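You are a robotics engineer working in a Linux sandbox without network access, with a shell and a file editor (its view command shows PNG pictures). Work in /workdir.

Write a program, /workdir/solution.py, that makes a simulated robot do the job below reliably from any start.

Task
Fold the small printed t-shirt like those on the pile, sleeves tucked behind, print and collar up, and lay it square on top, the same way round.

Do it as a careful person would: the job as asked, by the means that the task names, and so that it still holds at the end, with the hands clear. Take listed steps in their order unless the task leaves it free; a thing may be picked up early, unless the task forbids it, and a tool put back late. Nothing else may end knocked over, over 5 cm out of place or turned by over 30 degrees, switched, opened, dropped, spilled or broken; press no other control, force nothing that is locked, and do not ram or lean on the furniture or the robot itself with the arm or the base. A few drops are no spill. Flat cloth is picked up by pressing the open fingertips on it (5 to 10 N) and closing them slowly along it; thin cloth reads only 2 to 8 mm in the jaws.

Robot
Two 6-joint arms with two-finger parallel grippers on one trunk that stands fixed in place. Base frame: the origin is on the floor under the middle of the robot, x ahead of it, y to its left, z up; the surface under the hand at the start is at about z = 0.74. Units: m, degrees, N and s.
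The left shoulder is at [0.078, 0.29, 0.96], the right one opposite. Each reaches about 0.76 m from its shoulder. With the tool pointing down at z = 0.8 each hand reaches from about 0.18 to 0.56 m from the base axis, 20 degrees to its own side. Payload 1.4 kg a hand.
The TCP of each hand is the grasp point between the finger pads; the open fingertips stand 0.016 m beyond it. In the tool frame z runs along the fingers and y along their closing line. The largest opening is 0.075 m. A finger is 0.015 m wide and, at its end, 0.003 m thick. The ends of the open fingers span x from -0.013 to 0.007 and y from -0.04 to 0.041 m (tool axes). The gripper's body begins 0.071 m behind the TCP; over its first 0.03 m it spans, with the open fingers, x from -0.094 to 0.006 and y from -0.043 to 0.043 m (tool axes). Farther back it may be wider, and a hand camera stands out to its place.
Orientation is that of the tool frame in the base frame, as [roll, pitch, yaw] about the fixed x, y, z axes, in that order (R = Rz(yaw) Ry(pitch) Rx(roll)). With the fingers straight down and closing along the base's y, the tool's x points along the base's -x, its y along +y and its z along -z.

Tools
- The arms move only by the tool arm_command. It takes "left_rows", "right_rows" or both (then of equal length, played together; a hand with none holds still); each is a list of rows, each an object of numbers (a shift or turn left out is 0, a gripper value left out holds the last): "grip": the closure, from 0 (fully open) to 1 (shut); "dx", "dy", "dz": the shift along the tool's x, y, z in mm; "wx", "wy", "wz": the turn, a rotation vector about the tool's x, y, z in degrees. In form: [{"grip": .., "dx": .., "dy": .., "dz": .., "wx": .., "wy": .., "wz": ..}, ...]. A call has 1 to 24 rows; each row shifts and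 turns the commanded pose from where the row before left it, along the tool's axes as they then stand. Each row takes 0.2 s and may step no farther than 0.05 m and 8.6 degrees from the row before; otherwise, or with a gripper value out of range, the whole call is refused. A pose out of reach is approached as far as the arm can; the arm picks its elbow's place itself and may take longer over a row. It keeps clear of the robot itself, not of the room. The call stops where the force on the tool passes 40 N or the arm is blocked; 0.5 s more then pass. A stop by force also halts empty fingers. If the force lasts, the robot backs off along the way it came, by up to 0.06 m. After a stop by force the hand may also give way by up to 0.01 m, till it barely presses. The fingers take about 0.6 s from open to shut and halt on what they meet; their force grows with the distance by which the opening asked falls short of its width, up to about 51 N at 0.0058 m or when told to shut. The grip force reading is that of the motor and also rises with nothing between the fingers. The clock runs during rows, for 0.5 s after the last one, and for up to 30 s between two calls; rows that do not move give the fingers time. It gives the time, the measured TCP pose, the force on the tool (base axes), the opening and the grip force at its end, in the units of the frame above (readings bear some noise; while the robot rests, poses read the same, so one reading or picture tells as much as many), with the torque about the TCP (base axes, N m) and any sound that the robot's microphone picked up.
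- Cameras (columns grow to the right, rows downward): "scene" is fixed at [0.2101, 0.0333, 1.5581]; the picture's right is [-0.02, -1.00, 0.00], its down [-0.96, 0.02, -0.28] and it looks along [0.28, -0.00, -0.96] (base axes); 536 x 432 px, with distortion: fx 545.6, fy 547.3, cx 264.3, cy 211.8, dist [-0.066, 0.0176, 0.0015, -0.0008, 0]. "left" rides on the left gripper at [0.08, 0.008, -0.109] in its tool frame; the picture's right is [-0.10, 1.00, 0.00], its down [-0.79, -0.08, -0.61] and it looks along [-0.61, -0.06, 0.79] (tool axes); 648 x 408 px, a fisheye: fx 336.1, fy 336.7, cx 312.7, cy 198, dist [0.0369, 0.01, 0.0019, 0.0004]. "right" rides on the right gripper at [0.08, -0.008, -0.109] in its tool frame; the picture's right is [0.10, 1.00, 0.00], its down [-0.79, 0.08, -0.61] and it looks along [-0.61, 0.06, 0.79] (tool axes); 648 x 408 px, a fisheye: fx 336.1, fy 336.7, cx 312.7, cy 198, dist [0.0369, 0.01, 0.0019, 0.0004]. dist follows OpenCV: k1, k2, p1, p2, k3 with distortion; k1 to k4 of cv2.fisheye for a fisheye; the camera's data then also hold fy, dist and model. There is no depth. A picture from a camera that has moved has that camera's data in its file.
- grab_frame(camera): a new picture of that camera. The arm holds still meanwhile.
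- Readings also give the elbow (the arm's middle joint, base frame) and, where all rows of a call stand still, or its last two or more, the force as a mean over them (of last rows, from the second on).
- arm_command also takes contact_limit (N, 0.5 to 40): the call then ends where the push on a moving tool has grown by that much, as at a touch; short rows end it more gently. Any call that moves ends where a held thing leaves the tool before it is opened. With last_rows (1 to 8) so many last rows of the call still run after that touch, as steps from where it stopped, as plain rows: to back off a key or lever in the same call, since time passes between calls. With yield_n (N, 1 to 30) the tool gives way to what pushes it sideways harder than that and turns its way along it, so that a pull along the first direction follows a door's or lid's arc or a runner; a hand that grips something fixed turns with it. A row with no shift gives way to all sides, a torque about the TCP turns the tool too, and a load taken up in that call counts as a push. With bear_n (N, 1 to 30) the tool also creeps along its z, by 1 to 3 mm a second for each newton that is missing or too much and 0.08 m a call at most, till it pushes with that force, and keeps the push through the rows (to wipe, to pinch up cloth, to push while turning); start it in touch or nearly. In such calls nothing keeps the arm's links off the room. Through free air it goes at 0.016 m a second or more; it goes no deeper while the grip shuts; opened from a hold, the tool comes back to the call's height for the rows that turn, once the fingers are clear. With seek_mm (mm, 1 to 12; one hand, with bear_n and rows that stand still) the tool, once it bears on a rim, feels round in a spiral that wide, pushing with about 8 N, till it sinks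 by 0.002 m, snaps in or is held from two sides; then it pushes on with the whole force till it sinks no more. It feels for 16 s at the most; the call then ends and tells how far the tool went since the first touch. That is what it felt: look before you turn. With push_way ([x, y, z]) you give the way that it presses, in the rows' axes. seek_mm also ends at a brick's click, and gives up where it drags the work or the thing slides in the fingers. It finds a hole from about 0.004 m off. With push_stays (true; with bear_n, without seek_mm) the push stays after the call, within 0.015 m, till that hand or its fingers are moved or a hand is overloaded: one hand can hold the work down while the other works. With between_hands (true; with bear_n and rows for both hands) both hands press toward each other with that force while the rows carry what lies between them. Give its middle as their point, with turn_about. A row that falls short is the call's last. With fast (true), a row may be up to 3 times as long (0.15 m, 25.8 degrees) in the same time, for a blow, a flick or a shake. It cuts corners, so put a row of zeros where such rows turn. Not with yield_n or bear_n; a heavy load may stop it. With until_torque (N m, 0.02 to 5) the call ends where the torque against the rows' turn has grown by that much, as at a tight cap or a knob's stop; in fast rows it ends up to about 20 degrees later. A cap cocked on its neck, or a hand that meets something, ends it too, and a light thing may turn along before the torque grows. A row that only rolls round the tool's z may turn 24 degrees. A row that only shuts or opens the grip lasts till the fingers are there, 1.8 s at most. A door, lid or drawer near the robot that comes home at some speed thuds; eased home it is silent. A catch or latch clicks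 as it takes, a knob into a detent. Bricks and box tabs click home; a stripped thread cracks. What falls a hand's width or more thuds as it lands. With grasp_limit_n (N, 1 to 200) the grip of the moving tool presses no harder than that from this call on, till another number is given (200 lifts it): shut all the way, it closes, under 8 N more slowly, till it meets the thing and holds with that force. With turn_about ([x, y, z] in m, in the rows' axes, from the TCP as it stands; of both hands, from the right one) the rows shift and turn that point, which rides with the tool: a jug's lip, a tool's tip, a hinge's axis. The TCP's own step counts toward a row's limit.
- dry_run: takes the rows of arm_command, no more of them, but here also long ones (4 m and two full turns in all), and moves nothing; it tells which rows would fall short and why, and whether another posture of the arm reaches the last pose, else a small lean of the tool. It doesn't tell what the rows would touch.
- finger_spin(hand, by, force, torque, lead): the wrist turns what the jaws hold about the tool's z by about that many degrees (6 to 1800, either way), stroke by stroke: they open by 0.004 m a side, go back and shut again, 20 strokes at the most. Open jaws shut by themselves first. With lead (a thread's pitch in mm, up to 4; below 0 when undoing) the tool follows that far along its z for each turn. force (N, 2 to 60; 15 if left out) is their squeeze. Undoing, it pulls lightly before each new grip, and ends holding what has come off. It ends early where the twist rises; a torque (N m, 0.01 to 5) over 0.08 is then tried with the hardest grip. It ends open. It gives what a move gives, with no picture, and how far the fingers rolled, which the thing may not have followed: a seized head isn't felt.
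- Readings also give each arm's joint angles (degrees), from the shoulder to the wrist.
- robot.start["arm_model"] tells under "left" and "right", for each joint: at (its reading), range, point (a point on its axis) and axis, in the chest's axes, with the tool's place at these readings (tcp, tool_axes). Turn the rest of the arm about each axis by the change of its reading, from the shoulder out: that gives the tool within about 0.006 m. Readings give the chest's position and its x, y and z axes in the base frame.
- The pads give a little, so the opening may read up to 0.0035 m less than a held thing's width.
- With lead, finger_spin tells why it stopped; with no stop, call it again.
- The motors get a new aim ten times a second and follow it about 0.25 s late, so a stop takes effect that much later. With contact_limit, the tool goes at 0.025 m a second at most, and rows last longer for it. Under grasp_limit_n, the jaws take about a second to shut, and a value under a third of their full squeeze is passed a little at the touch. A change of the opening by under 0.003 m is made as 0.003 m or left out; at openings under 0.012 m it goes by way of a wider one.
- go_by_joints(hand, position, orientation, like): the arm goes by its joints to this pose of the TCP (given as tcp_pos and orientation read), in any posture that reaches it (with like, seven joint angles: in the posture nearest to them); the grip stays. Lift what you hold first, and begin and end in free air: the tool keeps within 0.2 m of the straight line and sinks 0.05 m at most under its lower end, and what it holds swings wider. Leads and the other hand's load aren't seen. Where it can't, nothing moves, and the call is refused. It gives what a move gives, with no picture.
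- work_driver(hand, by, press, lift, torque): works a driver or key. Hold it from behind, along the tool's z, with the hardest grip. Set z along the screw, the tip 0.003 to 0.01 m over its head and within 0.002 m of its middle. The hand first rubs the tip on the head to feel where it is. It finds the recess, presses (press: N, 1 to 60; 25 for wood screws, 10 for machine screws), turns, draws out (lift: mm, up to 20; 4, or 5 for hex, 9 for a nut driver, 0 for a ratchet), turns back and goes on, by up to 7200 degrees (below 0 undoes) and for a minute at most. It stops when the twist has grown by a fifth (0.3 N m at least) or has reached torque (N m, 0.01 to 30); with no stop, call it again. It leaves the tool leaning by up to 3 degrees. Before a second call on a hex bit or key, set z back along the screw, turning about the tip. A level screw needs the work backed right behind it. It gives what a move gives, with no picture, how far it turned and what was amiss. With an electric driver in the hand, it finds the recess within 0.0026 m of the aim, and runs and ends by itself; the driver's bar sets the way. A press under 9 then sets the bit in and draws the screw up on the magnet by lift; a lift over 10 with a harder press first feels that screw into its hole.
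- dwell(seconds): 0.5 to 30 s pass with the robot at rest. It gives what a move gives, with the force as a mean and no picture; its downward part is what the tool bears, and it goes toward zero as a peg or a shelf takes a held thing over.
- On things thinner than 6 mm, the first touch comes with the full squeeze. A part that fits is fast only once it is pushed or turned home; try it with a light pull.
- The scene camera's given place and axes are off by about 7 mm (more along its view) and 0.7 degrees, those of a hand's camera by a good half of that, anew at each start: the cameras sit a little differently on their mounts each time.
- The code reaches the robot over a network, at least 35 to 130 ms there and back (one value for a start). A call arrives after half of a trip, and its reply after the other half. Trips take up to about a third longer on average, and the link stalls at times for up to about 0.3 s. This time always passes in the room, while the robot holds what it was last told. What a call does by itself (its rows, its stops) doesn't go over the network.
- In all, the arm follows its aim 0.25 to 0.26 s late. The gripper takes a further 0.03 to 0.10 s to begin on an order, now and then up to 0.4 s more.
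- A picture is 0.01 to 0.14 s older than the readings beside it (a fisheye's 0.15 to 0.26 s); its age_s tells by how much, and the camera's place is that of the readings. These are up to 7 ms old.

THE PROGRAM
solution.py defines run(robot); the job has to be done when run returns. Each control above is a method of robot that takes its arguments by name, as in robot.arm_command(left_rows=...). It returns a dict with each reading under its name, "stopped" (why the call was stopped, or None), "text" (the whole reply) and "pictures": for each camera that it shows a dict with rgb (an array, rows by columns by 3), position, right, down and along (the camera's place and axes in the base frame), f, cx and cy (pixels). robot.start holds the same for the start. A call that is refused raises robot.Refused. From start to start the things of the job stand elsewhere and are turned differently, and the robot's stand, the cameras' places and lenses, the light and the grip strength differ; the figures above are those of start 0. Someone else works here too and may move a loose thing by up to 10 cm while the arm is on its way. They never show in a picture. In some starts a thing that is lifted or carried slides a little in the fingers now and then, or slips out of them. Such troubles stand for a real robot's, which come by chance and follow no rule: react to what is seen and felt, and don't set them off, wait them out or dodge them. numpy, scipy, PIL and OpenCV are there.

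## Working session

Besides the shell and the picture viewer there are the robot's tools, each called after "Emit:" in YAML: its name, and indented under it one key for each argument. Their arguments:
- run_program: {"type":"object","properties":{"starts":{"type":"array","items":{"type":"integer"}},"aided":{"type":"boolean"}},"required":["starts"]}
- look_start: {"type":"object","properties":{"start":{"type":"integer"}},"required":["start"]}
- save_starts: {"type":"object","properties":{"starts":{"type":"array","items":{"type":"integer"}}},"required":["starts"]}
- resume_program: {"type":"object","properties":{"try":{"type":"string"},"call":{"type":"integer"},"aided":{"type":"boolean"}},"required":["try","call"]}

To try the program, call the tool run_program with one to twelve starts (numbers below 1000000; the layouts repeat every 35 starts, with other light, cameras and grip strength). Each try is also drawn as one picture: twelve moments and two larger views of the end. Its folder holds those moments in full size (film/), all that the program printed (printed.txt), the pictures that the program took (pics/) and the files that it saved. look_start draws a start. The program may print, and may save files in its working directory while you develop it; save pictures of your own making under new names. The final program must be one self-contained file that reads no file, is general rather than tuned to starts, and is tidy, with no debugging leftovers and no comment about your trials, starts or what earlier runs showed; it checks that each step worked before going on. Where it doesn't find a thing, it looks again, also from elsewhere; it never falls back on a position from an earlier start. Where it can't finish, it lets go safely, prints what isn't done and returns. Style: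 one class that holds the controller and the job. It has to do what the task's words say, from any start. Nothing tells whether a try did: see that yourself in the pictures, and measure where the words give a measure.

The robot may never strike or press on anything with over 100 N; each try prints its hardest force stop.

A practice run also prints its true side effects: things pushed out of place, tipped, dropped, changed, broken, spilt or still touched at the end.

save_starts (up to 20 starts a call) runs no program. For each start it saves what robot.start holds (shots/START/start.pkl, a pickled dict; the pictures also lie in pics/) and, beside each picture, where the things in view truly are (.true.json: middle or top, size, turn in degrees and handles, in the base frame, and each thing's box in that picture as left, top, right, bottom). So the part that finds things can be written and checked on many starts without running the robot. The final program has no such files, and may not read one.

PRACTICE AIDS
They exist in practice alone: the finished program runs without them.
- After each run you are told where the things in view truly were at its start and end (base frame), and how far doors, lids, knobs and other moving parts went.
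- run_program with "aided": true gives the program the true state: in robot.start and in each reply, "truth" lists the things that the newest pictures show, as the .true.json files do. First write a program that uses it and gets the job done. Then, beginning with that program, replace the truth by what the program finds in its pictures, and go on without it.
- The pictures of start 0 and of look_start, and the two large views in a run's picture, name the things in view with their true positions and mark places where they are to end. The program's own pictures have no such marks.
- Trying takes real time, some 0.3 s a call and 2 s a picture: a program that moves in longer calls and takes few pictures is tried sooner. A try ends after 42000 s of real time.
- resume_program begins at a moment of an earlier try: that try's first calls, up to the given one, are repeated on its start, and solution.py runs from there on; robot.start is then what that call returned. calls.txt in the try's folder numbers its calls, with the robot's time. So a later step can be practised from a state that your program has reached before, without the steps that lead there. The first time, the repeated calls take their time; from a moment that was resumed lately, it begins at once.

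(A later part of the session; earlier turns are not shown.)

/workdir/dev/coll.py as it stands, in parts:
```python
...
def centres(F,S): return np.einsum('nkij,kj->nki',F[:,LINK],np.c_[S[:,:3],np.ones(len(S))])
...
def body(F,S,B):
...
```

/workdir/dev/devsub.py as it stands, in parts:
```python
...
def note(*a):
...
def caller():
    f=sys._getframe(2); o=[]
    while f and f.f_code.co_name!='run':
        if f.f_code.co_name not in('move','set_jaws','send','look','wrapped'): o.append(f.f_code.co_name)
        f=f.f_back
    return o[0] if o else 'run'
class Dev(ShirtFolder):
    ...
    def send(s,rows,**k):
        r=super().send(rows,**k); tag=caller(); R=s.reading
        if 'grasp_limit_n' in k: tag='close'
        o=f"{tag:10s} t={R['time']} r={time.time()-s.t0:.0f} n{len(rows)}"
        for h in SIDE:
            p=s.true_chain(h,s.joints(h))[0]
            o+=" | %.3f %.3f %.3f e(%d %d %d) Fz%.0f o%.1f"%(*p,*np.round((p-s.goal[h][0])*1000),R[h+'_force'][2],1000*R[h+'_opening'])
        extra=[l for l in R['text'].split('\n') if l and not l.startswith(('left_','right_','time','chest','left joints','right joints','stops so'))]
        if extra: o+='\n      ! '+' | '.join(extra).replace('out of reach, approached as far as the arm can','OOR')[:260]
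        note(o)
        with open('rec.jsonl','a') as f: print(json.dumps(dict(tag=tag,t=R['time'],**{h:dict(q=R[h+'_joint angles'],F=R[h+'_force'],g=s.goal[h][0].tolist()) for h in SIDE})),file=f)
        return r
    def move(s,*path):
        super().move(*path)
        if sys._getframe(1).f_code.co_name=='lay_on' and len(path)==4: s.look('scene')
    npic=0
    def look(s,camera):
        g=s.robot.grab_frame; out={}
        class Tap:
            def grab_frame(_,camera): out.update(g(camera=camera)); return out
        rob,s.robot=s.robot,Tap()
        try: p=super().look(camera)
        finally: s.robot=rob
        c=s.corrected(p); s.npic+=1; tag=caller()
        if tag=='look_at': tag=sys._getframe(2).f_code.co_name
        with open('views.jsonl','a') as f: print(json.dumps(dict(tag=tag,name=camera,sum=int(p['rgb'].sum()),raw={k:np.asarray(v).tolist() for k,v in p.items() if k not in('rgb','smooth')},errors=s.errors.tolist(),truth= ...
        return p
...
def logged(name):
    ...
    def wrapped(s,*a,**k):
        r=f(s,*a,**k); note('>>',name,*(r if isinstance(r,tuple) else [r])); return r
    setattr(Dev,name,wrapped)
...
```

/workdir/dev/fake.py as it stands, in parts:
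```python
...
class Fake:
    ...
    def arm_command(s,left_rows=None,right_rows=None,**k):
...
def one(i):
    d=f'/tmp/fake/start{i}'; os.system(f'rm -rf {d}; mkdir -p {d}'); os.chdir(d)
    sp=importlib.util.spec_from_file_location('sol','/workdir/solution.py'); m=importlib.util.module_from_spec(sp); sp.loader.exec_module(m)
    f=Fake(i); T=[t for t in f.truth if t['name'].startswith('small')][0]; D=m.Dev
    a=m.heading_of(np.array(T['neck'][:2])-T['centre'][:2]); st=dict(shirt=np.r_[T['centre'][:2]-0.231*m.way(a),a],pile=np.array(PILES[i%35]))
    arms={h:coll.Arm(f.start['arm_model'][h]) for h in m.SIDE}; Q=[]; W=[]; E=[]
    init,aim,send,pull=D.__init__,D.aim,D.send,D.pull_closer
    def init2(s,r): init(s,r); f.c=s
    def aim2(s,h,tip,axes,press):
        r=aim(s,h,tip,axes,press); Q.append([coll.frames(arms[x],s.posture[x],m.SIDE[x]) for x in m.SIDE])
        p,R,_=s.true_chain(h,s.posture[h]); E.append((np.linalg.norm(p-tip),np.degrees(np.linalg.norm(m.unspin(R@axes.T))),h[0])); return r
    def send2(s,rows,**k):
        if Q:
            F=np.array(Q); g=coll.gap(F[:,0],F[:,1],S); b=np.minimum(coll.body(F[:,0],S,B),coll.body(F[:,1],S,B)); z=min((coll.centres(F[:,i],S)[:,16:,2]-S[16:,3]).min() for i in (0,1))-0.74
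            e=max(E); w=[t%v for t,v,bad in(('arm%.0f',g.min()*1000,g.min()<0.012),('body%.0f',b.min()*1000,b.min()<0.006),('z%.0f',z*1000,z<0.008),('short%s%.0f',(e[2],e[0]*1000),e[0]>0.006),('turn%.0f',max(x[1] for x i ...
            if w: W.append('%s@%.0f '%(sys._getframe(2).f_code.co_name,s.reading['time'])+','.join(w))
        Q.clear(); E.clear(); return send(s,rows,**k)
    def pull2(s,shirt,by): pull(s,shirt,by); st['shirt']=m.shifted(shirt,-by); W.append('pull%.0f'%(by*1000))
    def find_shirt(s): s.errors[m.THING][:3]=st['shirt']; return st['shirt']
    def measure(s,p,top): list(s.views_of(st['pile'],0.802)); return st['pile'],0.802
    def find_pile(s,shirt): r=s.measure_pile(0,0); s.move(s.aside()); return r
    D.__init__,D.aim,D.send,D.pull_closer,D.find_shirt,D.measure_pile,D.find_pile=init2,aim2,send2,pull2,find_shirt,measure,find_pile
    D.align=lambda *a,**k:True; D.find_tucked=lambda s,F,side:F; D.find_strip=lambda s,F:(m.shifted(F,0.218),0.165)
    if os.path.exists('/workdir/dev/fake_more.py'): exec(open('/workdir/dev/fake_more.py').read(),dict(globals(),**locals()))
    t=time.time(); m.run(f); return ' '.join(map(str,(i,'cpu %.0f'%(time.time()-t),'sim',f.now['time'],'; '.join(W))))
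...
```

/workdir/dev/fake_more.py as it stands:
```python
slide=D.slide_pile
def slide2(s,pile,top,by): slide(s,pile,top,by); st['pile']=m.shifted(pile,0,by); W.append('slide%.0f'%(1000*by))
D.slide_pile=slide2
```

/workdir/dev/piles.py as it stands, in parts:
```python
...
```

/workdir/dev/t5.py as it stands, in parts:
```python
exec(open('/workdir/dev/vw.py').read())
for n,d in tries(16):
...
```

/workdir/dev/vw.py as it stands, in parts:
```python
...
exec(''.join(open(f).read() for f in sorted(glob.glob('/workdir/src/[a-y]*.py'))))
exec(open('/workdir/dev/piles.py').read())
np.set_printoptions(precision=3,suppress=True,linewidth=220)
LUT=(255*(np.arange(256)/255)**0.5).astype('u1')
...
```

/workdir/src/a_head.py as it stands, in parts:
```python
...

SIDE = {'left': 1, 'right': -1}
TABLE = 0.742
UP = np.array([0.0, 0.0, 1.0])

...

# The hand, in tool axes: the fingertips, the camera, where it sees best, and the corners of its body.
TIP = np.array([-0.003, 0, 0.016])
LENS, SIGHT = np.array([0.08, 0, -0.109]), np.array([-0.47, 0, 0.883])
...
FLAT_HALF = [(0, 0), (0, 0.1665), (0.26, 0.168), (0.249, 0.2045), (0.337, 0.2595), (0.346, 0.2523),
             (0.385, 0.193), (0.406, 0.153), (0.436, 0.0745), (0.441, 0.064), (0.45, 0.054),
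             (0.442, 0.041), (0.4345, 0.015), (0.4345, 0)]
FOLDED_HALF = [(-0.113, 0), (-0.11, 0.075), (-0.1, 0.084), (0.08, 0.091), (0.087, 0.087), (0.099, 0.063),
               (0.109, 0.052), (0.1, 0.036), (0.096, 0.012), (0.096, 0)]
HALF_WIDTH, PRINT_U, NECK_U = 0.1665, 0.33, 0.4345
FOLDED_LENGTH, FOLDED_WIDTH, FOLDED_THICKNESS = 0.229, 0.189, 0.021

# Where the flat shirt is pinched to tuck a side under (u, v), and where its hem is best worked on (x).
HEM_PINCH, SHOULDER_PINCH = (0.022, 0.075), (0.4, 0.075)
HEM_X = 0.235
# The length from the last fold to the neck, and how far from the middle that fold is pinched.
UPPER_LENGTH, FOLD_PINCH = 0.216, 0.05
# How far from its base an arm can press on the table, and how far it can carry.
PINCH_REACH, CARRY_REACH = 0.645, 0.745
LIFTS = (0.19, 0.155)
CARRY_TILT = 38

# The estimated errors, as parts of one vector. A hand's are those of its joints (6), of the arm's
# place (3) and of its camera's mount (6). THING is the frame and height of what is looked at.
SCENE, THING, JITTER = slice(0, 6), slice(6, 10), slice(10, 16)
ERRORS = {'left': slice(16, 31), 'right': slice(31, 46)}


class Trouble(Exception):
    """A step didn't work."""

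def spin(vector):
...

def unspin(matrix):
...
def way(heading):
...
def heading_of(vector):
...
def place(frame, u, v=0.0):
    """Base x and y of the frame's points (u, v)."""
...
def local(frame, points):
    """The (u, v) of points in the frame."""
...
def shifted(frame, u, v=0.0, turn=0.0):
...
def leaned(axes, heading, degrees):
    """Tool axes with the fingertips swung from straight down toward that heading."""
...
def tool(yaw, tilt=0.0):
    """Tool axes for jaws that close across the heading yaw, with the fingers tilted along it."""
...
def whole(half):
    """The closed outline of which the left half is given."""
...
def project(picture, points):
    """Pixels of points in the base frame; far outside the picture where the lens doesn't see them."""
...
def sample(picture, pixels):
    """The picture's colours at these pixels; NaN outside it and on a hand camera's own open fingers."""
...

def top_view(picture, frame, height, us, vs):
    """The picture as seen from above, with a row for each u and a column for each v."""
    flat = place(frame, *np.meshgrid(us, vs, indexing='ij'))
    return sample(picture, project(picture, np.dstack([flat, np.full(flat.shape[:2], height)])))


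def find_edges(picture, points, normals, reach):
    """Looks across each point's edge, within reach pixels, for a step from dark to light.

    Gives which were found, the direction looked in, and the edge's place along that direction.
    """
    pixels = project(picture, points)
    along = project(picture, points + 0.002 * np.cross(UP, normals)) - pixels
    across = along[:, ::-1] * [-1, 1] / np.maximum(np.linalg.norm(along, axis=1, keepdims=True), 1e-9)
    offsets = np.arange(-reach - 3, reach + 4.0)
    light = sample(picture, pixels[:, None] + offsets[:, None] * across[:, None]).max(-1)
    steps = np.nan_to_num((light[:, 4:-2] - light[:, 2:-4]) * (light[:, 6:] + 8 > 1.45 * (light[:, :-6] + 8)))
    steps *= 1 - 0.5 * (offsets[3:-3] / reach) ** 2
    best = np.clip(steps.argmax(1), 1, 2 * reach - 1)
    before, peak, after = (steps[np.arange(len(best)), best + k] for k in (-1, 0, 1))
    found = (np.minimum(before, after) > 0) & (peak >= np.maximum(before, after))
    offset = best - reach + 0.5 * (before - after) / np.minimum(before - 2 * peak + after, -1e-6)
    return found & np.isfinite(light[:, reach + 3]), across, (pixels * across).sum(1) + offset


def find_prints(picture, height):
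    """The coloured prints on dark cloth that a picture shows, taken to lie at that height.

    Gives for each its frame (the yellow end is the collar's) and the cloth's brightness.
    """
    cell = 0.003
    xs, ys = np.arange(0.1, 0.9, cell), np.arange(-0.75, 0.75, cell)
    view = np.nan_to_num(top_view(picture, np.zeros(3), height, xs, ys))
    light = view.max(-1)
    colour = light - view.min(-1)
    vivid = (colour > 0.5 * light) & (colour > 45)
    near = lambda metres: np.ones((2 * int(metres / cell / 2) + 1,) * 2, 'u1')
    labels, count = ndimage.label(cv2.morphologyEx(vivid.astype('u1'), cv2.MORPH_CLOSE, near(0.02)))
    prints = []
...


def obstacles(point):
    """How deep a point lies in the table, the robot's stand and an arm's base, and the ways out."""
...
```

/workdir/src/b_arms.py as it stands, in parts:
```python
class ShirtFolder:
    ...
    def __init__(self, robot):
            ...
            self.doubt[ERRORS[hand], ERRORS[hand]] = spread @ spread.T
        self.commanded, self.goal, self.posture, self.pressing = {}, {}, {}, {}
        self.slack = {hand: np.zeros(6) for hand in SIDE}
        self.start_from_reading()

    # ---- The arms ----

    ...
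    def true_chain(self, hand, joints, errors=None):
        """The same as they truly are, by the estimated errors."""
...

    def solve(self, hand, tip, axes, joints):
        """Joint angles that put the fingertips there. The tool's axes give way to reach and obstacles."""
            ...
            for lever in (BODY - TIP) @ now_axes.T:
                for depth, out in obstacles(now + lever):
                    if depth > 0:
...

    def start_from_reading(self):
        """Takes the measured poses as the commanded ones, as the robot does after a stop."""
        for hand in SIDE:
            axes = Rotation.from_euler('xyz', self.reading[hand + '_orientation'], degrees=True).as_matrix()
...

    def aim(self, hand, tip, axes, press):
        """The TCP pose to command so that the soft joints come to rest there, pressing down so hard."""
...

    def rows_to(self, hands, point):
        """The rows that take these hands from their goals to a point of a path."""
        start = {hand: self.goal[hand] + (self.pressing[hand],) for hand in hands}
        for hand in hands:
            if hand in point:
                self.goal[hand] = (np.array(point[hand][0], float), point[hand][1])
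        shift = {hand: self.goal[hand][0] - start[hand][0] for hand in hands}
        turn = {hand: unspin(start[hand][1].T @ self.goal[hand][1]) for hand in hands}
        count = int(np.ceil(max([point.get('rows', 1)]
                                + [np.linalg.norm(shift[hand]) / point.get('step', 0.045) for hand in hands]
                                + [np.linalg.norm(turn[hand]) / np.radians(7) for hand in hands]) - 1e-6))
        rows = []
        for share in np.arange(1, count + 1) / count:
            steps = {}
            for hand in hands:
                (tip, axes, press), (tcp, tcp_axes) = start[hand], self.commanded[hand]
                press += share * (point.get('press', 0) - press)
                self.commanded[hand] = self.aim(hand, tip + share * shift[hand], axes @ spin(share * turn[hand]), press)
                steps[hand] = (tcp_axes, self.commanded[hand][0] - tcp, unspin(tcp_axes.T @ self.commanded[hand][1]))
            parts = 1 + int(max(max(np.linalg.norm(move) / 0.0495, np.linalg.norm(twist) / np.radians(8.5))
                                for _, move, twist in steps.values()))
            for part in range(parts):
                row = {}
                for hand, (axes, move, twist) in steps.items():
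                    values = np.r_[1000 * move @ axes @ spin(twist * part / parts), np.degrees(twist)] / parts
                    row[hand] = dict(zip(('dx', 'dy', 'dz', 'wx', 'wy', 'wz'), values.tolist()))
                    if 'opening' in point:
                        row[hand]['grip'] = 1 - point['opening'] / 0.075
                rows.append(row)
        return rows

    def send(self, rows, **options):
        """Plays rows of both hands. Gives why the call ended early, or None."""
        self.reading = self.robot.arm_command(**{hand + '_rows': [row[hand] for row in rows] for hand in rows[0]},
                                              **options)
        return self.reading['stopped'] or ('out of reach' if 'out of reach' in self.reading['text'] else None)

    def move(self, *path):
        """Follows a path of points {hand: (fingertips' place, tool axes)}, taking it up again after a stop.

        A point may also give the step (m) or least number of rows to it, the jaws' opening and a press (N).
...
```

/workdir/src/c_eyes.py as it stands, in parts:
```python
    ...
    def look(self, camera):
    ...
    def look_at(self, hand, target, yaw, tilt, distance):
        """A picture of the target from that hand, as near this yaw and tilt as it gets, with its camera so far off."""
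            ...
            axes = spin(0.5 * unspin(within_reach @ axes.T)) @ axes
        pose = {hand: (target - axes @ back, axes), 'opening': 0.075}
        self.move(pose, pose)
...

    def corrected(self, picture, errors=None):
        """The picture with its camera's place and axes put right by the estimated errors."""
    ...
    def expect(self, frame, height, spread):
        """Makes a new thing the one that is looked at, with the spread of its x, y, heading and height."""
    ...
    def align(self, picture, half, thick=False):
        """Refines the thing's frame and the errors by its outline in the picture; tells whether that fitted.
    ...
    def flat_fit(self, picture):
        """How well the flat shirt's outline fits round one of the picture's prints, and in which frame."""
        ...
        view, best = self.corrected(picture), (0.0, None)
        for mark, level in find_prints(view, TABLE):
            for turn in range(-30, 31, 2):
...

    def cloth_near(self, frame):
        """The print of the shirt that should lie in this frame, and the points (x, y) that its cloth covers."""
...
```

```bash
cd /workdir && cp -r src /tmp/src_016 && python3 - <<'E'
import re
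def sub(f,a,b):
    s=open(f).read(); assert s.count(a)==1,(f,a,s.count(a)); open(f,'w').write(s.replace(a,b))
def between(f,a,b,new):
    s=open(f).read(); i=s.index(a); j=s.index(b,i) if b else len(s); open(f,'w').write(s[:i]+new+s[j:])
A,B,C='src/a_head.py','src/b_arms.py','src/c_eyes.py'
between(A,"# Where the flat shirt is pinched","# The estimated errors",'''# Where the flat shirt is pinched to tuck a side under (u, v), and where its hem is best worked on (x).
HEM_PINCH, SHOULDER_PINCH = (0.022, 0.078), (0.4, 0.078)
HEM_X = 0.235
# How high the first and the second side are lifted.
LIFTS = (0.19, 0.155)
# The length from the last fold to the neck, and how far from the middle that fold is pinched.
UPPER_LENGTH, FOLD_PINCH = 0.224, 0.045
# The tilts of the hand next to the pile and of the other one at that pinch, and their roll inward after it.
FOLD_TILTS, FOLD_ROLL = (22, 42), 22
# How far from its base an arm can press on the table, and how far it can carry.
PINCH_REACH, CARRY_REACH = 0.645, 0.745

# The points (x, y) of a view from above, and the brightness that the table is given in it.
CELL = 0.002
GRID = np.dstack(np.meshgrid(np.arange(0.1, 0.9, CELL), np.arange(-0.75, 0.75, CELL), indexing='ij'))
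GREY = 150

''')
sub(A,"TABLE = 0.742\n","TABLE, TABLE_EDGE = 0.742, 0.19\n")
between(A,"def top_view","def find_edges",'''def top_view(picture, height):
    """The picture's colours at the points of the grid, taken to lie at that height."""
    return sample(picture, project(picture, np.dstack([GRID, np.full(GRID.shape[:2], height)])))


''')
between(A,"def find_prints",None,'''def find_prints(view):
    """The coloured prints on dark cloth that a view from above shows.

    Gives for each its frame (the yellow end is the collar's) and the cloth's brightness.
    """
    def square(side):
        return np.ones((2 * int(side / CELL / 2) + 1,) * 2, 'u1')

    view = np.nan_to_num(view)
    light = view.max(-1)
    colour = light - view.min(-1)
    vivid = (colour > 0.5 * light) & (colour > 45)
    labels, _ = ndimage.label(cv2.morphologyEx(vivid.astype('u1'), cv2.MORPH_CLOSE, square(0.02)))
    areas, prints = np.bincount(labels.ravel()) * CELL ** 2, []
    for label in np.flatnonzero((areas > 0.002) & (areas < 0.016)):
        blob = labels == label
        inner, outer = (cv2.dilate(blob.astype('u1'), square(side)) for side in (0.02, 0.045))
        rim = (outer > inner) & (light > 0)
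        if rim.any() and np.percentile(light[rim], 75) < 0.5 * np.percentile(light[blob], 75):
            warm, yellow = (np.average(GRID[blob], 0, np.maximum(view[blob, k] - view[blob, 2], 1e-3)) for k in (0, 1))
            prints.append((np.r_[warm, heading_of(yellow - warm)], np.median(light[rim])))
    return prints


def nearest_print(view, point):
    """The one of these prints that is nearest to the point, or None if none is near it."""
    prints = [(np.linalg.norm(mark[:2] - point[:2]), mark, level) for mark, level in find_prints(view)]
    distance, mark, level = min(prints, key=lambda found: found[0], default=(np.inf, None, None))
    return (mark, level) if distance < 0.14 else None


def cloth_round(view, mark, level, allowed=True):
    """The allowed cells of a view from above that the dark cloth with this print covers."""
    from_print = np.linalg.norm(GRID - mark[:2], axis=-1)
    dark = (view.max(-1) < 0.6 * level + 0.36 * GREY) & allowed | (from_print < 0.06)
    labels, _ = ndimage.label(ndimage.binary_opening(ndimage.binary_fill_holes(dark), iterations=2))
    return labels == labels.flat[from_print.argmin()]


def beyond_edges(frame, points):
    """How far points lie outside a folded shirt with this frame."""
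    return (np.abs(local(frame, points)) - [FOLDED_LENGTH / 2, FOLDED_WIDTH / 2]).max(-1)


''')
sub(B,"        self.commanded, self.goal,","        self.pile, self.top, self.spots = None, None, {}\n        self.commanded, self.goal,")
sub(B,"        self.start_from_reading()\n\n    # ---- The arms","        self.start_from_reading(SIDE)\n\n    # ---- The arms")
sub(B,"    def solve(self",'''    def obstacles(self, point):
        """How deep a point lies in the table, the pile, the robot's stand and an arm's base, and the ways out."""
        yield TABLE + 0.026 - point[2], UP
        if self.pile is not None:
            yield min(self.top + 0.026 - point[2], 0.04 - beyond_edges(self.pile, point)), UP
        depths = np.array([0.185 - point[0], 0.46 - abs(point[1]), 0.882 - point[2]])
        face = depths.argmin()
        yield depths[face], np.eye(3)[face] * (np.sign(point[1]) if face == 1 else 1)
        out = np.array([point[0] - 0.055, point[1] - 0.3 * np.sign(point[1]), 0])
        if point[2] < 1.05:
            yield 0.085 - np.linalg.norm(out), out / np.linalg.norm(out)

    def solve(self''')
sub(B,"in obstacles(now","in self.obstacles(now")
sub(B,'''    def start_from_reading(self):
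        """Takes the measured poses as the commanded ones, as the robot does after a stop."""
        for hand in SIDE:''','''    def start_from_reading(self, hands):
        """Takes the measured poses as the commanded ones, as the robot does after a stop."""
        for hand in hands:''')
between(B,"    def rows_to",None,'''    def rows_to(self, hands, point):
        """The rows that take these hands from their goals to a point of a path, each with the poses it leads to."""
        start = {hand: self.goal[hand] + (self.pressing[hand],) for hand in hands}
        self.goal.update({hand: (np.array(point[hand][0], float), point[hand][1]) for hand in hands if hand in point})
        shift = {hand: self.goal[hand][0] - start[hand][0] for hand in hands}
        turn = {hand: unspin(start[hand][1].T @ self.goal[hand][1]) for hand in hands}
        count = int(np.ceil(max([point.get('rows', 1)]
                                + [np.linalg.norm(shift[hand]) / point.get('step', 0.045) for hand in hands]
                                + [np.linalg.norm(turn[hand]) / np.radians(7) for hand in hands]) - 1e-6))
        grip = {'grip': 1 - point['opening'] / OPEN} if 'opening' in point else {}
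        for share in np.arange(1, count + 1) / count:
            steps = {}
            for hand, (tip, axes, press) in start.items():
                tcp, tcp_axes = self.aim(hand, tip + share * shift[hand], axes @ spin(share * turn[hand]),
                                         press + share * (point.get('press', 0) - press))
                steps[hand] = (tcp - self.commanded[hand][0], unspin(self.commanded[hand][1].T @ tcp_axes))
            parts = 1 + int(max(max(np.linalg.norm(move) / 0.0495, np.linalg.norm(twist) / np.radians(8.5))
                                for move, twist in steps.values()))
            for _ in range(parts):
                row = {}
                for hand, (move, twist) in steps.items():
                    tcp, axes = self.commanded[hand]
                    self.commanded[hand] = (tcp + move / parts, axes @ spin(twist / parts))
                    values = np.r_[1000 * move @ axes, np.degrees(twist)] / parts
                    row[hand] = dict(zip(('dx', 'dy', 'dz', 'wx', 'wy', 'wz'), values.tolist()), **grip)
                yield row, dict(self.commanded)

    def send(self, rows, **options):
        """Plays rows of one or both hands."""
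        self.reading = self.robot.arm_command(**{hand + '_rows': [row[hand] for row in rows] for hand in rows[0]},
                                              **options)
        if self.reading['stopped']:
            self.start_from_reading(SIDE)
            raise Trouble(self.reading['stopped'])

    def move(self, *path):
        """Follows a path of points {hand: (fingertips' place, tool axes)}.

        A point may also give the step (m) or least number of rows to it, the jaws' opening and a press (N).
        Where a row falls short, the path goes on to its next point if the hands have come near this one.
        """
        hands = [hand for hand in SIDE if any(hand in point for point in path)]
        before = dict(self.commanded)
        rows = [(index, *entry) for index, point in enumerate(path) for entry in self.rows_to(hands, point)]
        for first in range(0, len(rows), 24):
            self.send([row for _, row, _ in rows[first:first + 24]])
            short = re.findall(r'(left|right) hand out of reach.*?row (\\d+).*?short by ([\\d.]+) m', self.reading['text'])
            if short:
                last = first + int(short[0][1]) - 1
                index, _, poses = rows[last]
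                self.start_from_reading(hands)
                self.commanded = poses
                for hand, _, shortfall in short:
                    back = (rows[last - 1][2] if last else before)[hand][0] - poses[hand][0]
                    poses[hand] = (poses[hand][0] + back * float(shortfall) / max(np.linalg.norm(back), 1e-3), poses[hand][1])
                    if hand in path[index] and np.linalg.norm(self.goal[hand][0] - path[index][hand][0]) > 0.06:
                        raise Trouble(f'the {hand} hand fell short')
                return self.move(*path[index + 1:])

    def set_jaws(self, hands, opening, **options):
        self.send([{hand: {'grip': 1 - opening / OPEN} for hand in hands}], **options)
''')
sub(A,"# The hand, in tool axes: the fingertips, the camera, where it sees best, and the corners of its body.\n","# The hand: its largest opening and, in tool axes, its fingertips, camera, line of sight and body's corners.\nOPEN = 0.075\n")
sub(C,"'opening': 0.075}","'opening': OPEN}")
sub(C,"find_prints(view, TABLE)","find_prints(top_view(view, TABLE))")
between(C,"    def cloth_near",None,'''    def even_view(self, picture, height, point):
        """The picture as seen from above, with the table round that point brought to an even grey."""
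        view = top_view(self.corrected(picture), height)
        around = view[(np.linalg.norm(GRID - point, axis=-1) < 0.3) & np.isfinite(view[..., 0])]
        return view * GREY / np.percentile(around, 85, axis=0) if len(around) else view

    def cloth_near(self, frame):
        """The print of the shirt that should lie in this frame, and the points (x, y) that its cloth covers.

        What the scene camera doesn't show of it, a hand looks at.
        """
        allowed = (GRID[..., 0] > TABLE_EDGE) & (beyond_edges(self.pile, GRID) > 0.015)
        view, picture, found = np.nan, self.look('scene'), None
        for count in range(4):
            view = np.where(np.isnan(view), self.even_view(picture, TABLE + 0.004, place(frame, 0.22)), view)
            found = nearest_print(view, place(frame, PRINT_U))
            target = place(frame, PRINT_U, (0, 0.1, -0.1, 0)[count])
            if found:
                cloth = cloth_round(view, *found, allowed)
                hidden = GRID[ndimage.binary_dilation(cloth, iterations=2) & np.isnan(view[..., 0])]
                if len(hidden) < 40:
                    break
                target = hidden[np.linalg.norm(hidden - hidden[-1], axis=1) < 0.2].mean(0)
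            if count < 3:
                hand = 'left' if target[1] > 0 else 'right'
                bearing = heading_of(target - self.arms[hand]['points'][0, :2])
                picture = self.look_at(hand, np.r_[target + 0.07 * way(bearing), TABLE], bearing, 0, 0.34)
                self.move(self.aside(hand))
        if not found:
            raise Trouble("the shirt's print doesn't show")
        return found[0], GRID[cloth]
''')
E
cat > src/d_job.py <<'E'

    # ---- Finding things ----

    def aside(self, *hands):
        """The point of a path at which these hands, or both, are open and out of the scene camera's view."""
        poses = {hand: ([0.3, 0.42 * SIDE[hand], 1.0], tool(10 * SIDE[hand])) for hand in hands or SIDE}
        return dict(poses, opening=OPEN)

    def survey(self):
        """Pictures of the table, first from above and then from the hands at one place after another."""
        yield self.look('scene')
        for hand in ('right', 'left'):
            for x, y in ((0.38, 0.38), (0.46, 0.25), (0.4, 0.53), (0.46, 0.05)):
                yield self.look_at(hand, np.array([x, y * SIDE[hand], TABLE]), 30 * SIDE[hand], -5, 0.37)
            self.move(self.aside(hand))

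    def find_shirt(self):
        """The frame of the flat shirt."""
        for picture in self.survey():
            score, frame = self.flat_fit(picture)
            if score > 0.6:
                self.expect(frame, TABLE, [0.03, 0.03, 5, 0.001])
                if self.align(picture, FLAT_HALF):
                    if picture['name'] in SIDE:
                        self.move(self.aside())
                    return self.errors[THING][:3].copy()
        raise Trouble('no flat shirt was found')

    def calibrate(self, shirt):
        """Measures the errors of arms and cameras against the flat shirt's outline. Gives its frame anew."""
        for hand, side in SIDE.items():
            fitted = 0
            for u, v, yaw, tilt, distance in ((0.2, 0.04, -20, -10, 0.36), (0.3, 0, 30, 22, 0.34),
                                              (0.36, 0, -10, 32, 0.34), (0.2, 0.02, -55, 8, 0.32),
                                              (0.25, -0.04, -90, 30, 0.33), (0.2, 0.08, -95, -15, 0.34),
                                              (0.12, 0.08, -30, -22, 0.3)):
                target = np.r_[place(shirt, u, v * side), TABLE]
                fitted += self.align(self.look_at(hand, target, yaw * side, tilt, distance), FLAT_HALF)
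            self.move(self.aside(hand))
            if fitted < 3:
                raise Trouble(f"the {hand} hand's camera doesn't make out the shirt")
        return self.errors[THING][:3].copy()

    def views_of(self, pile, top):
        """Pictures from over the pile, by the hand on its side."""
        hand = 'left' if pile[1] > 0 else 'right'
        for yaw, v in ((70, 0.01), (20, 0), (-60, -0.01)):
            yield self.look_at(hand, np.r_[place(pile, 0, v * SIDE[hand]), top], yaw * SIDE[hand], -20, 0.28)
        self.move(self.aside())

    def measure_pile(self, pile, top):
        """Measures the frame and height of the pile's top shirt, which is about there. Tells whether it showed."""
        fitted = 0
        for picture in self.views_of(pile, top):
            found = nearest_print(top_view(self.corrected(picture), top), pile)
            if found and not fitted:
                self.expect(found[0], top - FOLDED_THICKNESS / 2, [0.02, 0.02, 10, 0.015])
            if found or fitted:
                fitted += self.align(picture, FOLDED_HALF, thick=True)
        if fitted:
            self.pile, self.top = self.errors[THING][:3].copy(), self.errors[THING][3] + FOLDED_THICKNESS / 2
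        return fitted > 0

    def find_pile(self, shirt):
        """Measures the pile where it last was, or else looks for a print other than that of the shirt."""
        if self.pile is not None and self.measure_pile(self.pile, self.top):
            return
        top = TABLE + 3 * FOLDED_THICKNESS
        for picture in self.survey():
            for mark, _ in find_prints(top_view(self.corrected(picture), top)):
                if np.linalg.norm(mark[:2] - place(shirt, PRINT_U)) > 0.15 and self.measure_pile(np.r_[mark[:2], 0], top):
                    return
        raise Trouble('no pile was found')

    def find_tucked(self, shirt, side):
        """The frame of the shirt that is tucked under on that side, by its print and the hem's other corner."""
        mark, points = self.cloth_near(shirt)
        outward = local(shirt, points) @ [-1, -side]
        corner = points[outward > outward.max() - 0.006].mean(0) + place(np.r_[0, 0, shirt[2]], -0.002, -0.002 * side)
        if abs(np.linalg.norm(mark[:2] - corner) - np.hypot(PRINT_U, HALF_WIDTH)) > 0.04:
            raise Trouble("the shirt's open side doesn't lie flat")
        heading = heading_of(mark[:2] - corner) - side * heading_of([PRINT_U, HALF_WIDTH])
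        frame = shifted(np.r_[corner, heading], 0, side * HALF_WIDTH)
        if (side * local(frame, points)[:, 1]).max() > HALF_WIDTH:
            raise Trouble("the shirt's first side isn't tucked under")
        return frame

    def find_strip(self, shirt):
        """The frame of the shirt with both sides tucked under, on the middle line of what shows of it."""
        mark, points = self.cloth_near(shirt)
        frame, stations = shifted(np.r_[mark[:2], shirt[2]], -PRINT_U), np.arange(0.07, 0.38, 0.02)
        for _ in range(2):
            u, v = local(frame, points).T
            rows = [v[np.abs(u - station) < 0.01] for station in stations]
            if min(map(len, rows)) == 0:
                raise Trouble('the shirt is bunched up')
            slope, middle = np.polyfit(stations, [(row.max() + row.min()) / 2 for row in rows], 1)
            frame = shifted(frame, 0, middle, heading_of([1, slope]))
        self.widths = np.array([np.ptp(row) for row in rows])
        if max(np.ptp(row) for row in rows) > FOLDED_WIDTH + 0.05:
            raise Trouble("the shirt's sides aren't both tucked under")
        return frame

    def inspect(self):
        """Looks at the shirt on the pile. Gives what is amiss with it."""
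        height = self.top + FOLDED_THICKNESS
        views = [self.even_view(picture, height, self.pile[:2]) for picture in self.views_of(self.pile, height)]
        prints = [found for found in (nearest_print(view, self.pile) for view in views) if found]
        if not prints:
            return ["its print doesn't show on the pile"]
        mark, level = (np.median(values, axis=0) for values in zip(*prints))
        cloth = cloth_round(np.fmax.reduce(views), mark, level, GRID[..., 0] > TABLE_EDGE)
        self.seen = np.r_[local(self.pile, mark), mark[2] - self.pile[2], beyond_edges(self.pile, GRID[cloth]).max()]
        faults = {'it lies off the middle of the pile': np.abs(local(self.pile, mark)).max() > 0.025,
                  "it isn't square with the pile": abs(mark[2] - self.pile[2]) > 12,
                  "it reaches out over the pile's edge": beyond_edges(self.pile, GRID[cloth]).max() > 0.03}
        return [fault for fault, present in faults.items() if present]

    # ---- Handling cloth ----

    def reaching(self, hand, point, heading):
        """Tool axes for pressing on that point with the jaws across the heading, tilted as far as the reach needs."""
        tilt = np.interp(self.distance(hand, point), [0.44, 0.57, 0.65], [0, 30, 40])
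        bearing = heading_of(point - self.arms[hand]['points'][0, :2])
        leeway = max(0, tilt - 20)
        return tool(heading + np.clip(bearing - heading, -leeway, leeway), tilt)

    def above(self, spots, height, **more):
        """The point of a path that is so high over these spots {hand: (place on the table, tool axes)}."""
        return dict({hand: (np.r_[point, TABLE + height], axes) for hand, (point, axes) in spots.items()}, **more)

    def raised(self, height, **more):
        return dict({hand: (tip + height * UP, axes) for hand, (tip, axes) in self.goal.items()}, **more)

    def press_on(self, spots, opening, force):
        """Sets the open fingertips down on these spots."""
        self.move(self.above(spots, 0.06, opening=opening), self.above(spots, 0.02, step=0.02),
                  self.above(spots, 0, step=0.008), self.above(spots, 0, press=force, rows=3))

    def holds(self, hand):
        return 0.001 < self.reading[hand + '_opening'] < 0.015

    def pinch(self, spots):
        """Pinches up the cloth on these spots, trying again where the jaws stay empty."""
        self.spots.update(spots)
        for force in (7, 9, 10):
            self.press_on(spots, 0.048, force)
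            self.set_jaws(spots, 0, grasp_limit_n=45)
            spots = {hand: spot for hand, spot in spots.items() if not self.holds(hand)}
            if not spots:
                return
            self.set_jaws(spots, 0.02)
        raise Trouble('the jaws found no cloth')

    def carry(self, *path):
        self.move(*path)
        if not all(map(self.holds, SIDE)):
            raise Trouble('the cloth slipped from the jaws')

    def release(self):
        self.spots = {}
        self.set_jaws(SIDE, 0.022)
        self.move(self.raised(0.08), self.aside())

    def put_back(self):
        """Lays what the hands still hold down where they pinched it, and clears them."""
        try:
            if self.spots:
                self.move(self.above(self.spots, max(self.goal[hand][0][2] for hand in self.spots) - TABLE, step=0.03),
                          self.above(self.spots, 0.02, step=0.02))
        finally:
            self.release()

    def pull_closer(self, shirt, by):
        """Slides the flat shirt by its hem toward the robot."""
        def spots(u, v):
            return {hand: (place(shirt, u, v * side), tool(shirt[2], -15)) for hand, side in SIDE.items()}

        self.move(self.above(spots(0.03, 0.12), 0.14))
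        self.press_on(spots(0.03, 0.1), OPEN, 4)
        self.move(self.above(spots(0.03 - by, 0.1), 0, press=4, step=0.01), self.above(spots(0.03 - by, 0.1), 0, rows=2))
        self.move(self.raised(0.1, step=0.03), self.aside())

    def tuck(self, shirt, end, side, far, lift, beyond):
        """Lifts the shirt by that side's fold line and lays it in the end frame with the side underneath.

        The far hand takes the shoulder, the other one the hem.
        """
        def hanging(frame, out, height, roll, step):
            point = {'step': step}
            for hand, (u, v) in lines.items():
                tip = place(frame, u + (0.004 if hand == far else -0.004), side * (v + out))
                lean = -side * inward * roll
                if hand == near:
                    crowding = inward * (tip[1] - 0.003 * frame[2])
                    lean = max(lean, np.interp(crowding, [-0.14, -0.04, 0.07], [-35, 0, 38]))
                turned = spin(UP * np.radians(frame[2] - shirt[2])) @ spots[hand][1]
                point[hand] = (np.r_[tip, TABLE + height], leaned(turned, frame[2] + 90 * inward, lean))
            return point

        near, inward = OTHER[far], SIDE[far]
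        lines = {near: (max(HEM_PINCH[0], HEM_X - 0.015 - place(shirt, 0, side * HEM_PINCH[1])[0]), HEM_PINCH[1]),
                 far: SHOULDER_PINCH}
        while self.distance(far, place(shirt, lines[far][0], side * lines[far][1])) > PINCH_REACH + 0.01:
            lines[far] = (lines[far][0] - 0.005, lines[far][1])
            if lines[far][0] < PRINT_U:
                raise Trouble("the shirt's shoulder is out of reach")
        hem, shoulder = (place(shirt, u, side * v) for u, v in lines.values())
        spots = {near: (hem, tool(shirt[2], np.interp(hem[0], [0.22, 0.29], [-22, 0]))),
                 far: (shoulder, self.reaching(far, shoulder, shirt[2]))}
        over = {hand: (np.r_[point + 0.07 * SIDE[hand] * way(shirt[2] + 90), 0.88], axes)
                for hand, (point, axes) in spots.items()}
        lean = np.interp(hem[1] * inward, [-0.05, 0.08], [0, 38])
        if lean > 8:
            # The near hand pinches first and leans out of the other arm's way.
            self.move({near: over[near]})
            self.pinch({near: spots[near]})
            self.move({near: (np.r_[hem, TABLE + 0.01], leaned(spots[near][1], shirt[2] + 90 * inward, lean)),
                       far: over[far]})
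            self.pinch({far: spots[far]})
        else:
            self.move(over)
            self.pinch(spots)
        back = lift - 0.03
        self.carry(hanging(shirt, -0.025, 0.06, 6, 0.03), hanging((shirt + end) / 2, -0.6 * back, 0.9 * lift, 14, 0.035),
                   hanging(end, -back, lift, 20, 0.035), hanging(end, -back, lift, 20, 0.035))
        self.carry(hanging(end, 0.01 - back, lift - 0.025, 20, 0.02), hanging(end, -0.045, 0.075, 20, 0.022),
                   hanging(end, beyond - 0.012, 0.03, 20, 0.02), hanging(end, beyond, 0.018, 20, 0.02))
        self.release()

    def lay_on(self, strip):
        """Lifts the strip by its middle, so that it hangs in two halves, and lays it on the pile."""
        def spots(frame, u, v, roll):
            return {hand: (place(frame, u, v * side), tool(frame[2] - 90 * side, tilts[hand] + roll))
                    for hand, side in SIDE.items()}

        def held(frame, u, height, step, roll=FOLD_ROLL, **more):
            return self.above(spots(frame, u, FOLD_PINCH + 0.003, roll), height, step=step, **more)

        tilts = dict(zip(('left', 'right') if self.pile[1] > 0 else ('right', 'left'), FOLD_TILTS))
        fold, level, edge = NECK_U - UPPER_LENGTH, self.top - TABLE, FOLDED_LENGTH / 2
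        self.move(self.above(spots(strip, fold, FOLD_PINCH + 0.04, 0), 0.15))
        self.pinch(spots(strip, fold, FOLD_PINCH, 0))
        clear = level + UPPER_LENGTH + 0.04
        self.carry(held(strip, fold + 0.01, 0.12, 0.03, roll=0), held(strip, fold + 0.02, clear, 0.04),
                   held(self.pile, edge + 0.01, clear, 0.035), held(self.pile, edge + 0.01, clear - 0.005, 0.035, rows=2))
        self.carry(held(self.pile, edge + 0.01, level + UPPER_LENGTH, 0.02),
                   held(self.pile, 0.038 - edge, level + 0.035, 0.025), held(self.pile, 0.018 - edge, level + 0.025, 0.02))
        self.release()

    def slide_pile(self, by):
        """Pushes the pile sideways along the table, toward its left if `by` is positive."""
        def at(v, z, **more):
            return dict({hand: (np.r_[place(self.pile, -0.005, v - toward * FOLDED_WIDTH / 2), z], axes)}, **more)

        hand, toward = 'left' if self.pile[1] > 0 else 'right', np.sign(by)
        tilt, gap = (-12, 0.04) if toward == SIDE[hand] else (0, 0.02)
        axes, low, high = tool(self.pile[2] - 90 * toward, tilt), TABLE + 0.009, self.top + 0.13
        self.move(at(-toward * gap, high, opening=OPEN), at(-toward * gap, self.top + 0.04, step=0.03),
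                  at(-toward * gap, low, step=0.015))
        self.move(at(by, low, step=0.008), at(by, low), at(by - toward * 0.012, low, step=0.01),
                  at(by - toward * 0.02, high, step=0.03))
        self.pile = shifted(self.pile, 0, by)

    def slide_needed(self):
        """How far to its left the pile has to be slid for the other side's hand to carry as far as its far edge."""
        hand = 'right' if self.pile[1] > 0 else 'left'
        for by in np.arange(0, 0.25, 0.005):
            if self.distance(hand, place(self.pile, FOLDED_LENGTH / 2 + 0.01, (FOLD_PINCH + by) * SIDE[hand])) < CARRY_REACH:
                return by * SIDE[hand] if by > 0.012 else 0.0
        raise Trouble('the pile is out of reach')

    # ---- The job ----

    def get_ready(self):
        self.move(self.aside())
        self.find_pile(self.calibrate(self.find_shirt()))

    def tuck_first_side(self):
        """Tucks one side of the flat shirt under. Gives its frame then, and the hand of that side."""
        shirt = self.find_shirt()
        far = 'right' if place(shirt, 0.2)[1] > -0.012 else 'left'
        side = SIDE[far]
        for _ in range(3):
            excess = self.distance(far, place(shirt, SHOULDER_PINCH[0], side * SHOULDER_PINCH[1])) - PINCH_REACH
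            room = shirt[0] - HEM_X + 0.01
            if excess < 0.005 or room < 0.02:
                break
            self.pull_closer(shirt, min(1.15 * excess + 0.01, room))
            shirt = self.find_shirt()
        # The shirt is laid down turned toward the far hand's arm, which can then reach its other shoulder.
        end = np.array([HEM_X, side * max(-0.035, side * shirt[1] + 0.02), 20 * side])
        if side * self.pile[1] > 0:
            for pile, room in ((self.pile, 0.06), (shifted(self.pile, 0, self.slide_needed()), 0.025)):
                gap = (side * local(end, place(pile, *whole(FOLDED_HALF).T))[:, 1]).min() - HEM_PINCH[1]
                end[1] -= side * max(0, room - gap)
        self.tuck(shirt, end, side, far, LIFTS[0], 0.0)
        return self.find_tucked(end, side), far

    def tuck_second_side(self, shirt, far):
        """Tucks the other side under. Gives the frame of the strip that the shirt then is."""
        if self.repeating:
            shirt = self.find_tucked(shirt, SIDE[far])
        self.tuck(shirt, shirt, -SIDE[far], far, LIFTS[1], 0.008)
        return self.find_strip(shirt)

    def fold_onto_pile(self, strip):
        """Folds the strip onto the pile, which is first brought within reach if need be."""
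        self.find_pile(strip)
        for _ in range(2):
            if self.slide_needed():
                self.slid += self.slide_needed()
                self.slide_pile(self.slide_needed())
                self.find_pile(strip)
        self.lay_on(self.find_strip(strip))

    def slide_pile_back(self):
        if abs(self.slid) > 0.025:
            self.slide_pile(-0.95 * self.slid)
        self.slid = 0.0

    def attempt(self, step, *arguments):
        """Does a step. If it goes wrong, lets go and does it once more."""
        try:
            self.repeating = False
            return step(*arguments)
        except Trouble:
            self.put_back()
            self.repeating = True
            return step(*arguments)

    def run(self):
        self.slid = 0.0
        self.attempt(self.get_ready)
        shirt, far = self.attempt(self.tuck_first_side)
        strip = self.attempt(self.tuck_second_side, shirt, far)
        self.attempt(self.fold_onto_pile, strip)
        self.attempt(self.slide_pile_back)
        for fault in self.inspect():
            print('Not done well:', fault)
E
sed -i "s/^SIDE = {'left': 1, 'right': -1}/SIDE, OTHER = {'left': 1, 'right': -1}, {'left': 'right', 'right': 'left'}/" src/a_head.py
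python3 - <<'E'
import re
def sub(f,a,b):
    s=open(f).read(); assert s.count(a)==1,(f,a,s.count(a)); open(f,'w').write(s.replace(a,b))
f='/workdir/dev/devsub.py'
sub(f,"        r=super().send(rows,**k); tag=caller(); R=s.reading\n","        try: super().send(rows,**k)\n        finally: s.record(rows,k,caller())\n    def record(s,rows,k,tag):\n        R=s.reading\n")
sub(f,"file=f)\n        return r\n    def move(s,*path):\n        super().move(*path)\n        if sys._getframe(1).f_code.co_name=='lay_on' and len(path)==4: s.look('scene')\n","file=f)\n    def put_back(s):\n        note('SAY put_back',traceback.format_exc()[-200:].replace('\\n',' ')); super().put_back()\n")
sub(f,"('move','set_jaws','send','look','wrapped')","('move','set_jaws','send','look','wrapped','carry')")
sub(f,"note('>>',name,*(r if isinstance(r,tuple) else [r]));","note('>>',name,*(r if isinstance(r,tuple) else [s.pile,s.top] if 'pile' in name else [r,np.round(s.widths[::3]*1000)] if 'strip' in name else [r,s.seen] if name=='inspect' else [r]));")
f='/workdir/dev/vw.py'
sub(f,"np.set_printoptions","def tv(picture,frame,height,us,vs):\n    flat=place(frame,*np.meshgrid(us,vs,indexing='ij')); return sample(picture,project(picture,np.dstack([flat,np.full(flat.shape[:2],height)])))\nnp.set_printoptions")
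f='/workdir/dev/fake.py'
s=open(f).read()
i=s.index("    def measure(s"); j=s.index("    if os.path.exists('/workdir/dev/fake_more.py')")
s=s[:i]+'''    def measure(s,p,top): list(s.views_of(st['pile'],0.802)); s.pile,s.top=st['pile'],0.802; return True
    def find_pile(s,shirt): s.measure_pile(0,0)
    D.__init__,D.aim,D.send,D.pull_closer,D.find_shirt,D.measure_pile,D.find_pile=init2,aim2,send2,pull2,find_shirt,measure,find_pile
    D.align=lambda *a,**k:True; D.find_tucked=lambda s,F,side:F; D.find_strip=lambda s,F:F; D.inspect=lambda s:list(s.views_of(s.pile,s.top+0.02))[:0]
'''+s[j:]
s=s.replace("sys._getframe(2).f_code.co_name","m.caller()").replace("exec(open('/workdir/dev/piles.py').read())","exec(open('/workdir/dev/piles.py').read()); import builtins")
s=s.replace("            e=max(E);","            C=np.concatenate([coll.centres(F[:,i],S) for i in (0,1)],1); S2=np.r_[S,S]; k2=np.r_[np.arange(24)>15,np.arange(24)>15]; pg=(np.maximum(m.beyond_edges(st['pile'],C),C[...,2]-0.802)-S2[:,3])[:,k2].min()\n            e=max(E);").replace("('body%.0f'","('pile%.0f',pg*1000,pg<0.008),('body%.0f'")
open(f,'w').write(s)
open('/workdir/dev/fake_more.py','w').write('''slide=D.slide_pile
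def slide2(s,by): st['pile']=np.array([9.,9,0]); slide(s,by); st['pile']=s.pile; W.append('slide%.0f'%(1000*by))
D.slide_pile=slide2
''')
E
sed -i 's/note(.>>.,name/note(">>",name/' dev/devsub.py; dev/build.sh && OMP_NUM_THREADS=1 TURN=30 timeout 560 python3 dev/fake.py 2>&1 | cut -c1-330
```

```text
0 cpu 7 sim 169.2 tuck@66 pile6; release@70 pile6; slide65; lay_on@130 turn35; lay_on@135 turn33; slide-62
1 cpu 6 sim 134.1 
2 cpu 6 sim 144.7 pull23; lay_on@119 turn34; lay_on@124 turn31; release@129 turn31
3 cpu 6 sim 145.3 pull37
4 cpu 5 sim 134.5 lay_on@109 turn35; lay_on@114 turn32
5 cpu 5 sim 129.0 
6 cpu 6 sim 168.9 slide40; lay_on@128 turn38; lay_on@133 body5,turn38; release@138 turn39; slide-38
7 cpu 6 sim 136.2 lay_on@109 turn38; lay_on@114 body-13,turn41; release@119 arm-6,body3,turn42
8 cpu 7 sim 177.2 slide180; slide-171
9 cpu 5 sim 128.6 lay_on@108 body-4; release@113 body2
10 cpu 7 sim 185.3 pull34; slide135; slide-128
11 cpu 6 sim 171.2 slide70; slide-66
12 cpu 5 sim 135.7 lay_on@110 turn37; lay_on@115 turn36; release@120 turn37
13 cpu 6 sim 145.9 pull22; lay_on@120 turn33; lay_on@125 turn31
14 cpu 8 sim 188.0 pull74; slide155; lay_on@144 turn31; slide-147
15 cpu 5 sim 134.9 lay_on@109 turn30; lay_on@114 body0; release@119 body0
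16 cpu 7 sim 176.8 pull43; slide30; slide-28
17 cpu 6 sim 140.6 pull21; lay_on@115 turn32
18 cpu 6 sim 133.9 lay_on@113 body-21; release@118 body-17
19 cpu 8 sim 183.3 pull28; slide150; press_on@139 arm7; lay_on@143 turn38; lay_on@148 turn36; slide-142
20 cpu 7 sim 186.5 pull44; slide155; lay_on@143 turn32; slide-147
21 cpu 6 sim 146.6 pull17; lay_on@120 turn32; lay_on@126 body-12,turn32; release@131 body-5,turn32
22 cpu 7 sim 183.4 pull79; slide90; lay_on@142 turn34; lay_on@147 turn31; slide-85
23 cpu 6 sim 169.1 slide45; slide-43
24 cpu 5 sim 134.1 lay_on@108 turn30; lay_on@114 body-7; release@118 body-7
25 cpu 7 sim 181.1 pull65; slide60; slide-57
26 cpu 5 sim 135.3 lay_on@110 turn33; lay_on@115 body-12,turn32; release@120 body-10,turn32
27 cpu 6 sim 134.7 
28 cpu 4 sim 129.4 lay_on@104 turn32; lay_on@109 body-19,turn32; release@114 body-7,turn32
29 cpu 6 sim 135.1 lay_on@115 body-8; release@119 body-8
30 cpu 5 sim 135.1 lay_on@109 turn38; lay_on@114 turn35; release@119 turn35
31 cpu 6 sim 146.3 pull33
32 cpu 5 sim 135.1 lay_on@110 turn31; lay_on@114 body-5; release@119 body4
33 cpu 5 sim 172.9 slide100; slide-95
34 cpu 5 sim 135.7 lay_on@110 turn32; lay_on@115 body-3; release@120 body5
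```

```bash
cd /workdir && cat >> dev/fake_more.py <<'E'
if os.environ.get('ERR'):
    carry=D.carry
    def carry2(s,*p):
        carry(s,*p)
        if sys._getframe(1).f_code.co_name=='lay_on':
            Rz=m.spin(m.UP*np.radians(s.pile[2])); W.append(' '.join('%s(%d %d %d)q%d'%(h[0],*np.degrees(Rz.T@m.unspin(s.true_chain(h,s.posture[h])[1]@s.goal[h][1].T)),np.degrees(s.posture[h][5])) for h in m.SIDE))
    D.carry=carry2
E
python3 - <<'E'
s=open('/workdir/dev/fake.py').read()
s=s.replace("exec(open('/workdir/dev/fake_more.py').read(),dict(globals(),**locals()))","exec(open('/workdir/dev/fake_more.py').read(),dict(globals(),**locals()))")
E
ERR=1 OMP_NUM_THREADS=1 TURN=99 timeout 560 python3 dev/fake.py 0 1 2 5 6 7 9 12 14 15 18 19 21 26 28 29 30 2>&1 | sed 's/; [a-z_]*@[^;]*//g' | cut -c1-200
```

```text
0 cpu 6 sim 169.2 carry2@66 pile6; slide65; l(-21 -16 21)q-13 r(2 -15 -12)q-80; l(0 0 0)q-28 r(0 0 0)q-103; slide-62
1 cpu 5 sim 134.1 l(-11 -4 5)q-12 r(-7 -20 -18)q-102; l(0 4 -9)q-11 r(-16 13 -15)q-112
2 cpu 6 sim 144.7 pull23; l(-21 -8 10)q-7 r(-10 -27 -16)q-112; l(0 0 0)q-7 r(-17 16 -19)q-112
5 cpu 6 sim 129.0 l(-3 -1 1)q-17 r(-2 -19 -16)q-94; l(0 0 0)q-7 r(-9 5 -10)q-112
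6 cpu 7 sim 168.9 slide40; l(-18 -5 6)q-6 r(-15 -25 -22)q-112; carry2@133 body5; l(0 5 -11)q-4 r(-19 23 -23)q-112; slide-38
7 cpu 6 sim 136.2 l(-9 -1 2)q-7 r(-16 -23 -23)q-112; carry2@114 body-13; l(9 5 -12)q-4 r(-20 26 -23)q-112
9 cpu 5 sim 128.6 l(-3 -1 1)q-17 r(-6 -18 -16)q-99; carry2@108 body-4; l(8 6 -2)q-5 r(-15 10 -12)q-112
12 cpu 6 sim 135.7 l(-11 -2 3)q-7 r(-14 -26 -20)q-112; l(0 3 -6)q-2 r(-18 21 -22)q-112
14 cpu 8 sim 188.0 pull74; slide155; l(-19 -9 11)q-9 r(-3 -22 -19)q-95; l(0 0 0)q-11 r(-10 6 -12)q-112; slide-147
15 cpu 6 sim 134.9 l(-20 -9 12)q-9 r(-8 -21 -18)q-103; carry2@114 body0; l(0 3 -8)q-14 r(-17 14 -16)q-112
18 cpu 5 sim 133.9 l(0 0 0)q-20 r(-4 -16 -15)q-97; carry2@113 body-21; l(8 5 -7)q-9 r(-14 8 -9)q-112
19 cpu 7 sim 183.3 pull28; slide150; l(-20 -19 24)q-14 r(2 -11 -9)q-79; l(0 0 0)q-36 r(0 0 0)q-93; slide-142
21 cpu 7 sim 146.6 pull17; l(-11 -3 4)q-11 r(-10 -25 -15)q-112; carry2@126 body-12; l(8 6 -4)q-5 r(-19 18 -17)q-112
26 cpu 5 sim 135.3 l(-17 -6 8)q-9 r(-10 -25 -16)q-112; carry2@115 body-12; l(7 7 0)q-5 r(-19 18 -17)q-112
28 cpu 6 sim 129.4 l(-5 -1 2)q-12 r(-10 -24 -15)q-112; carry2@109 body-19; l(8 5 -8)q-7 r(-19 17 -16)q-112
29 cpu 5 sim 135.1 l(-20 -12 15)q-11 r(-4 -17 -15)q-97; carry2@115 body-8; l(0 0 -1)q-19 r(-13 8 -10)q-112
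30 cpu 4 sim 135.1 l(-21 -6 8)q-6 r(-13 -28 -20)q-112; l(0 0 0)q-3 r(-13 25 -19)q-112
```

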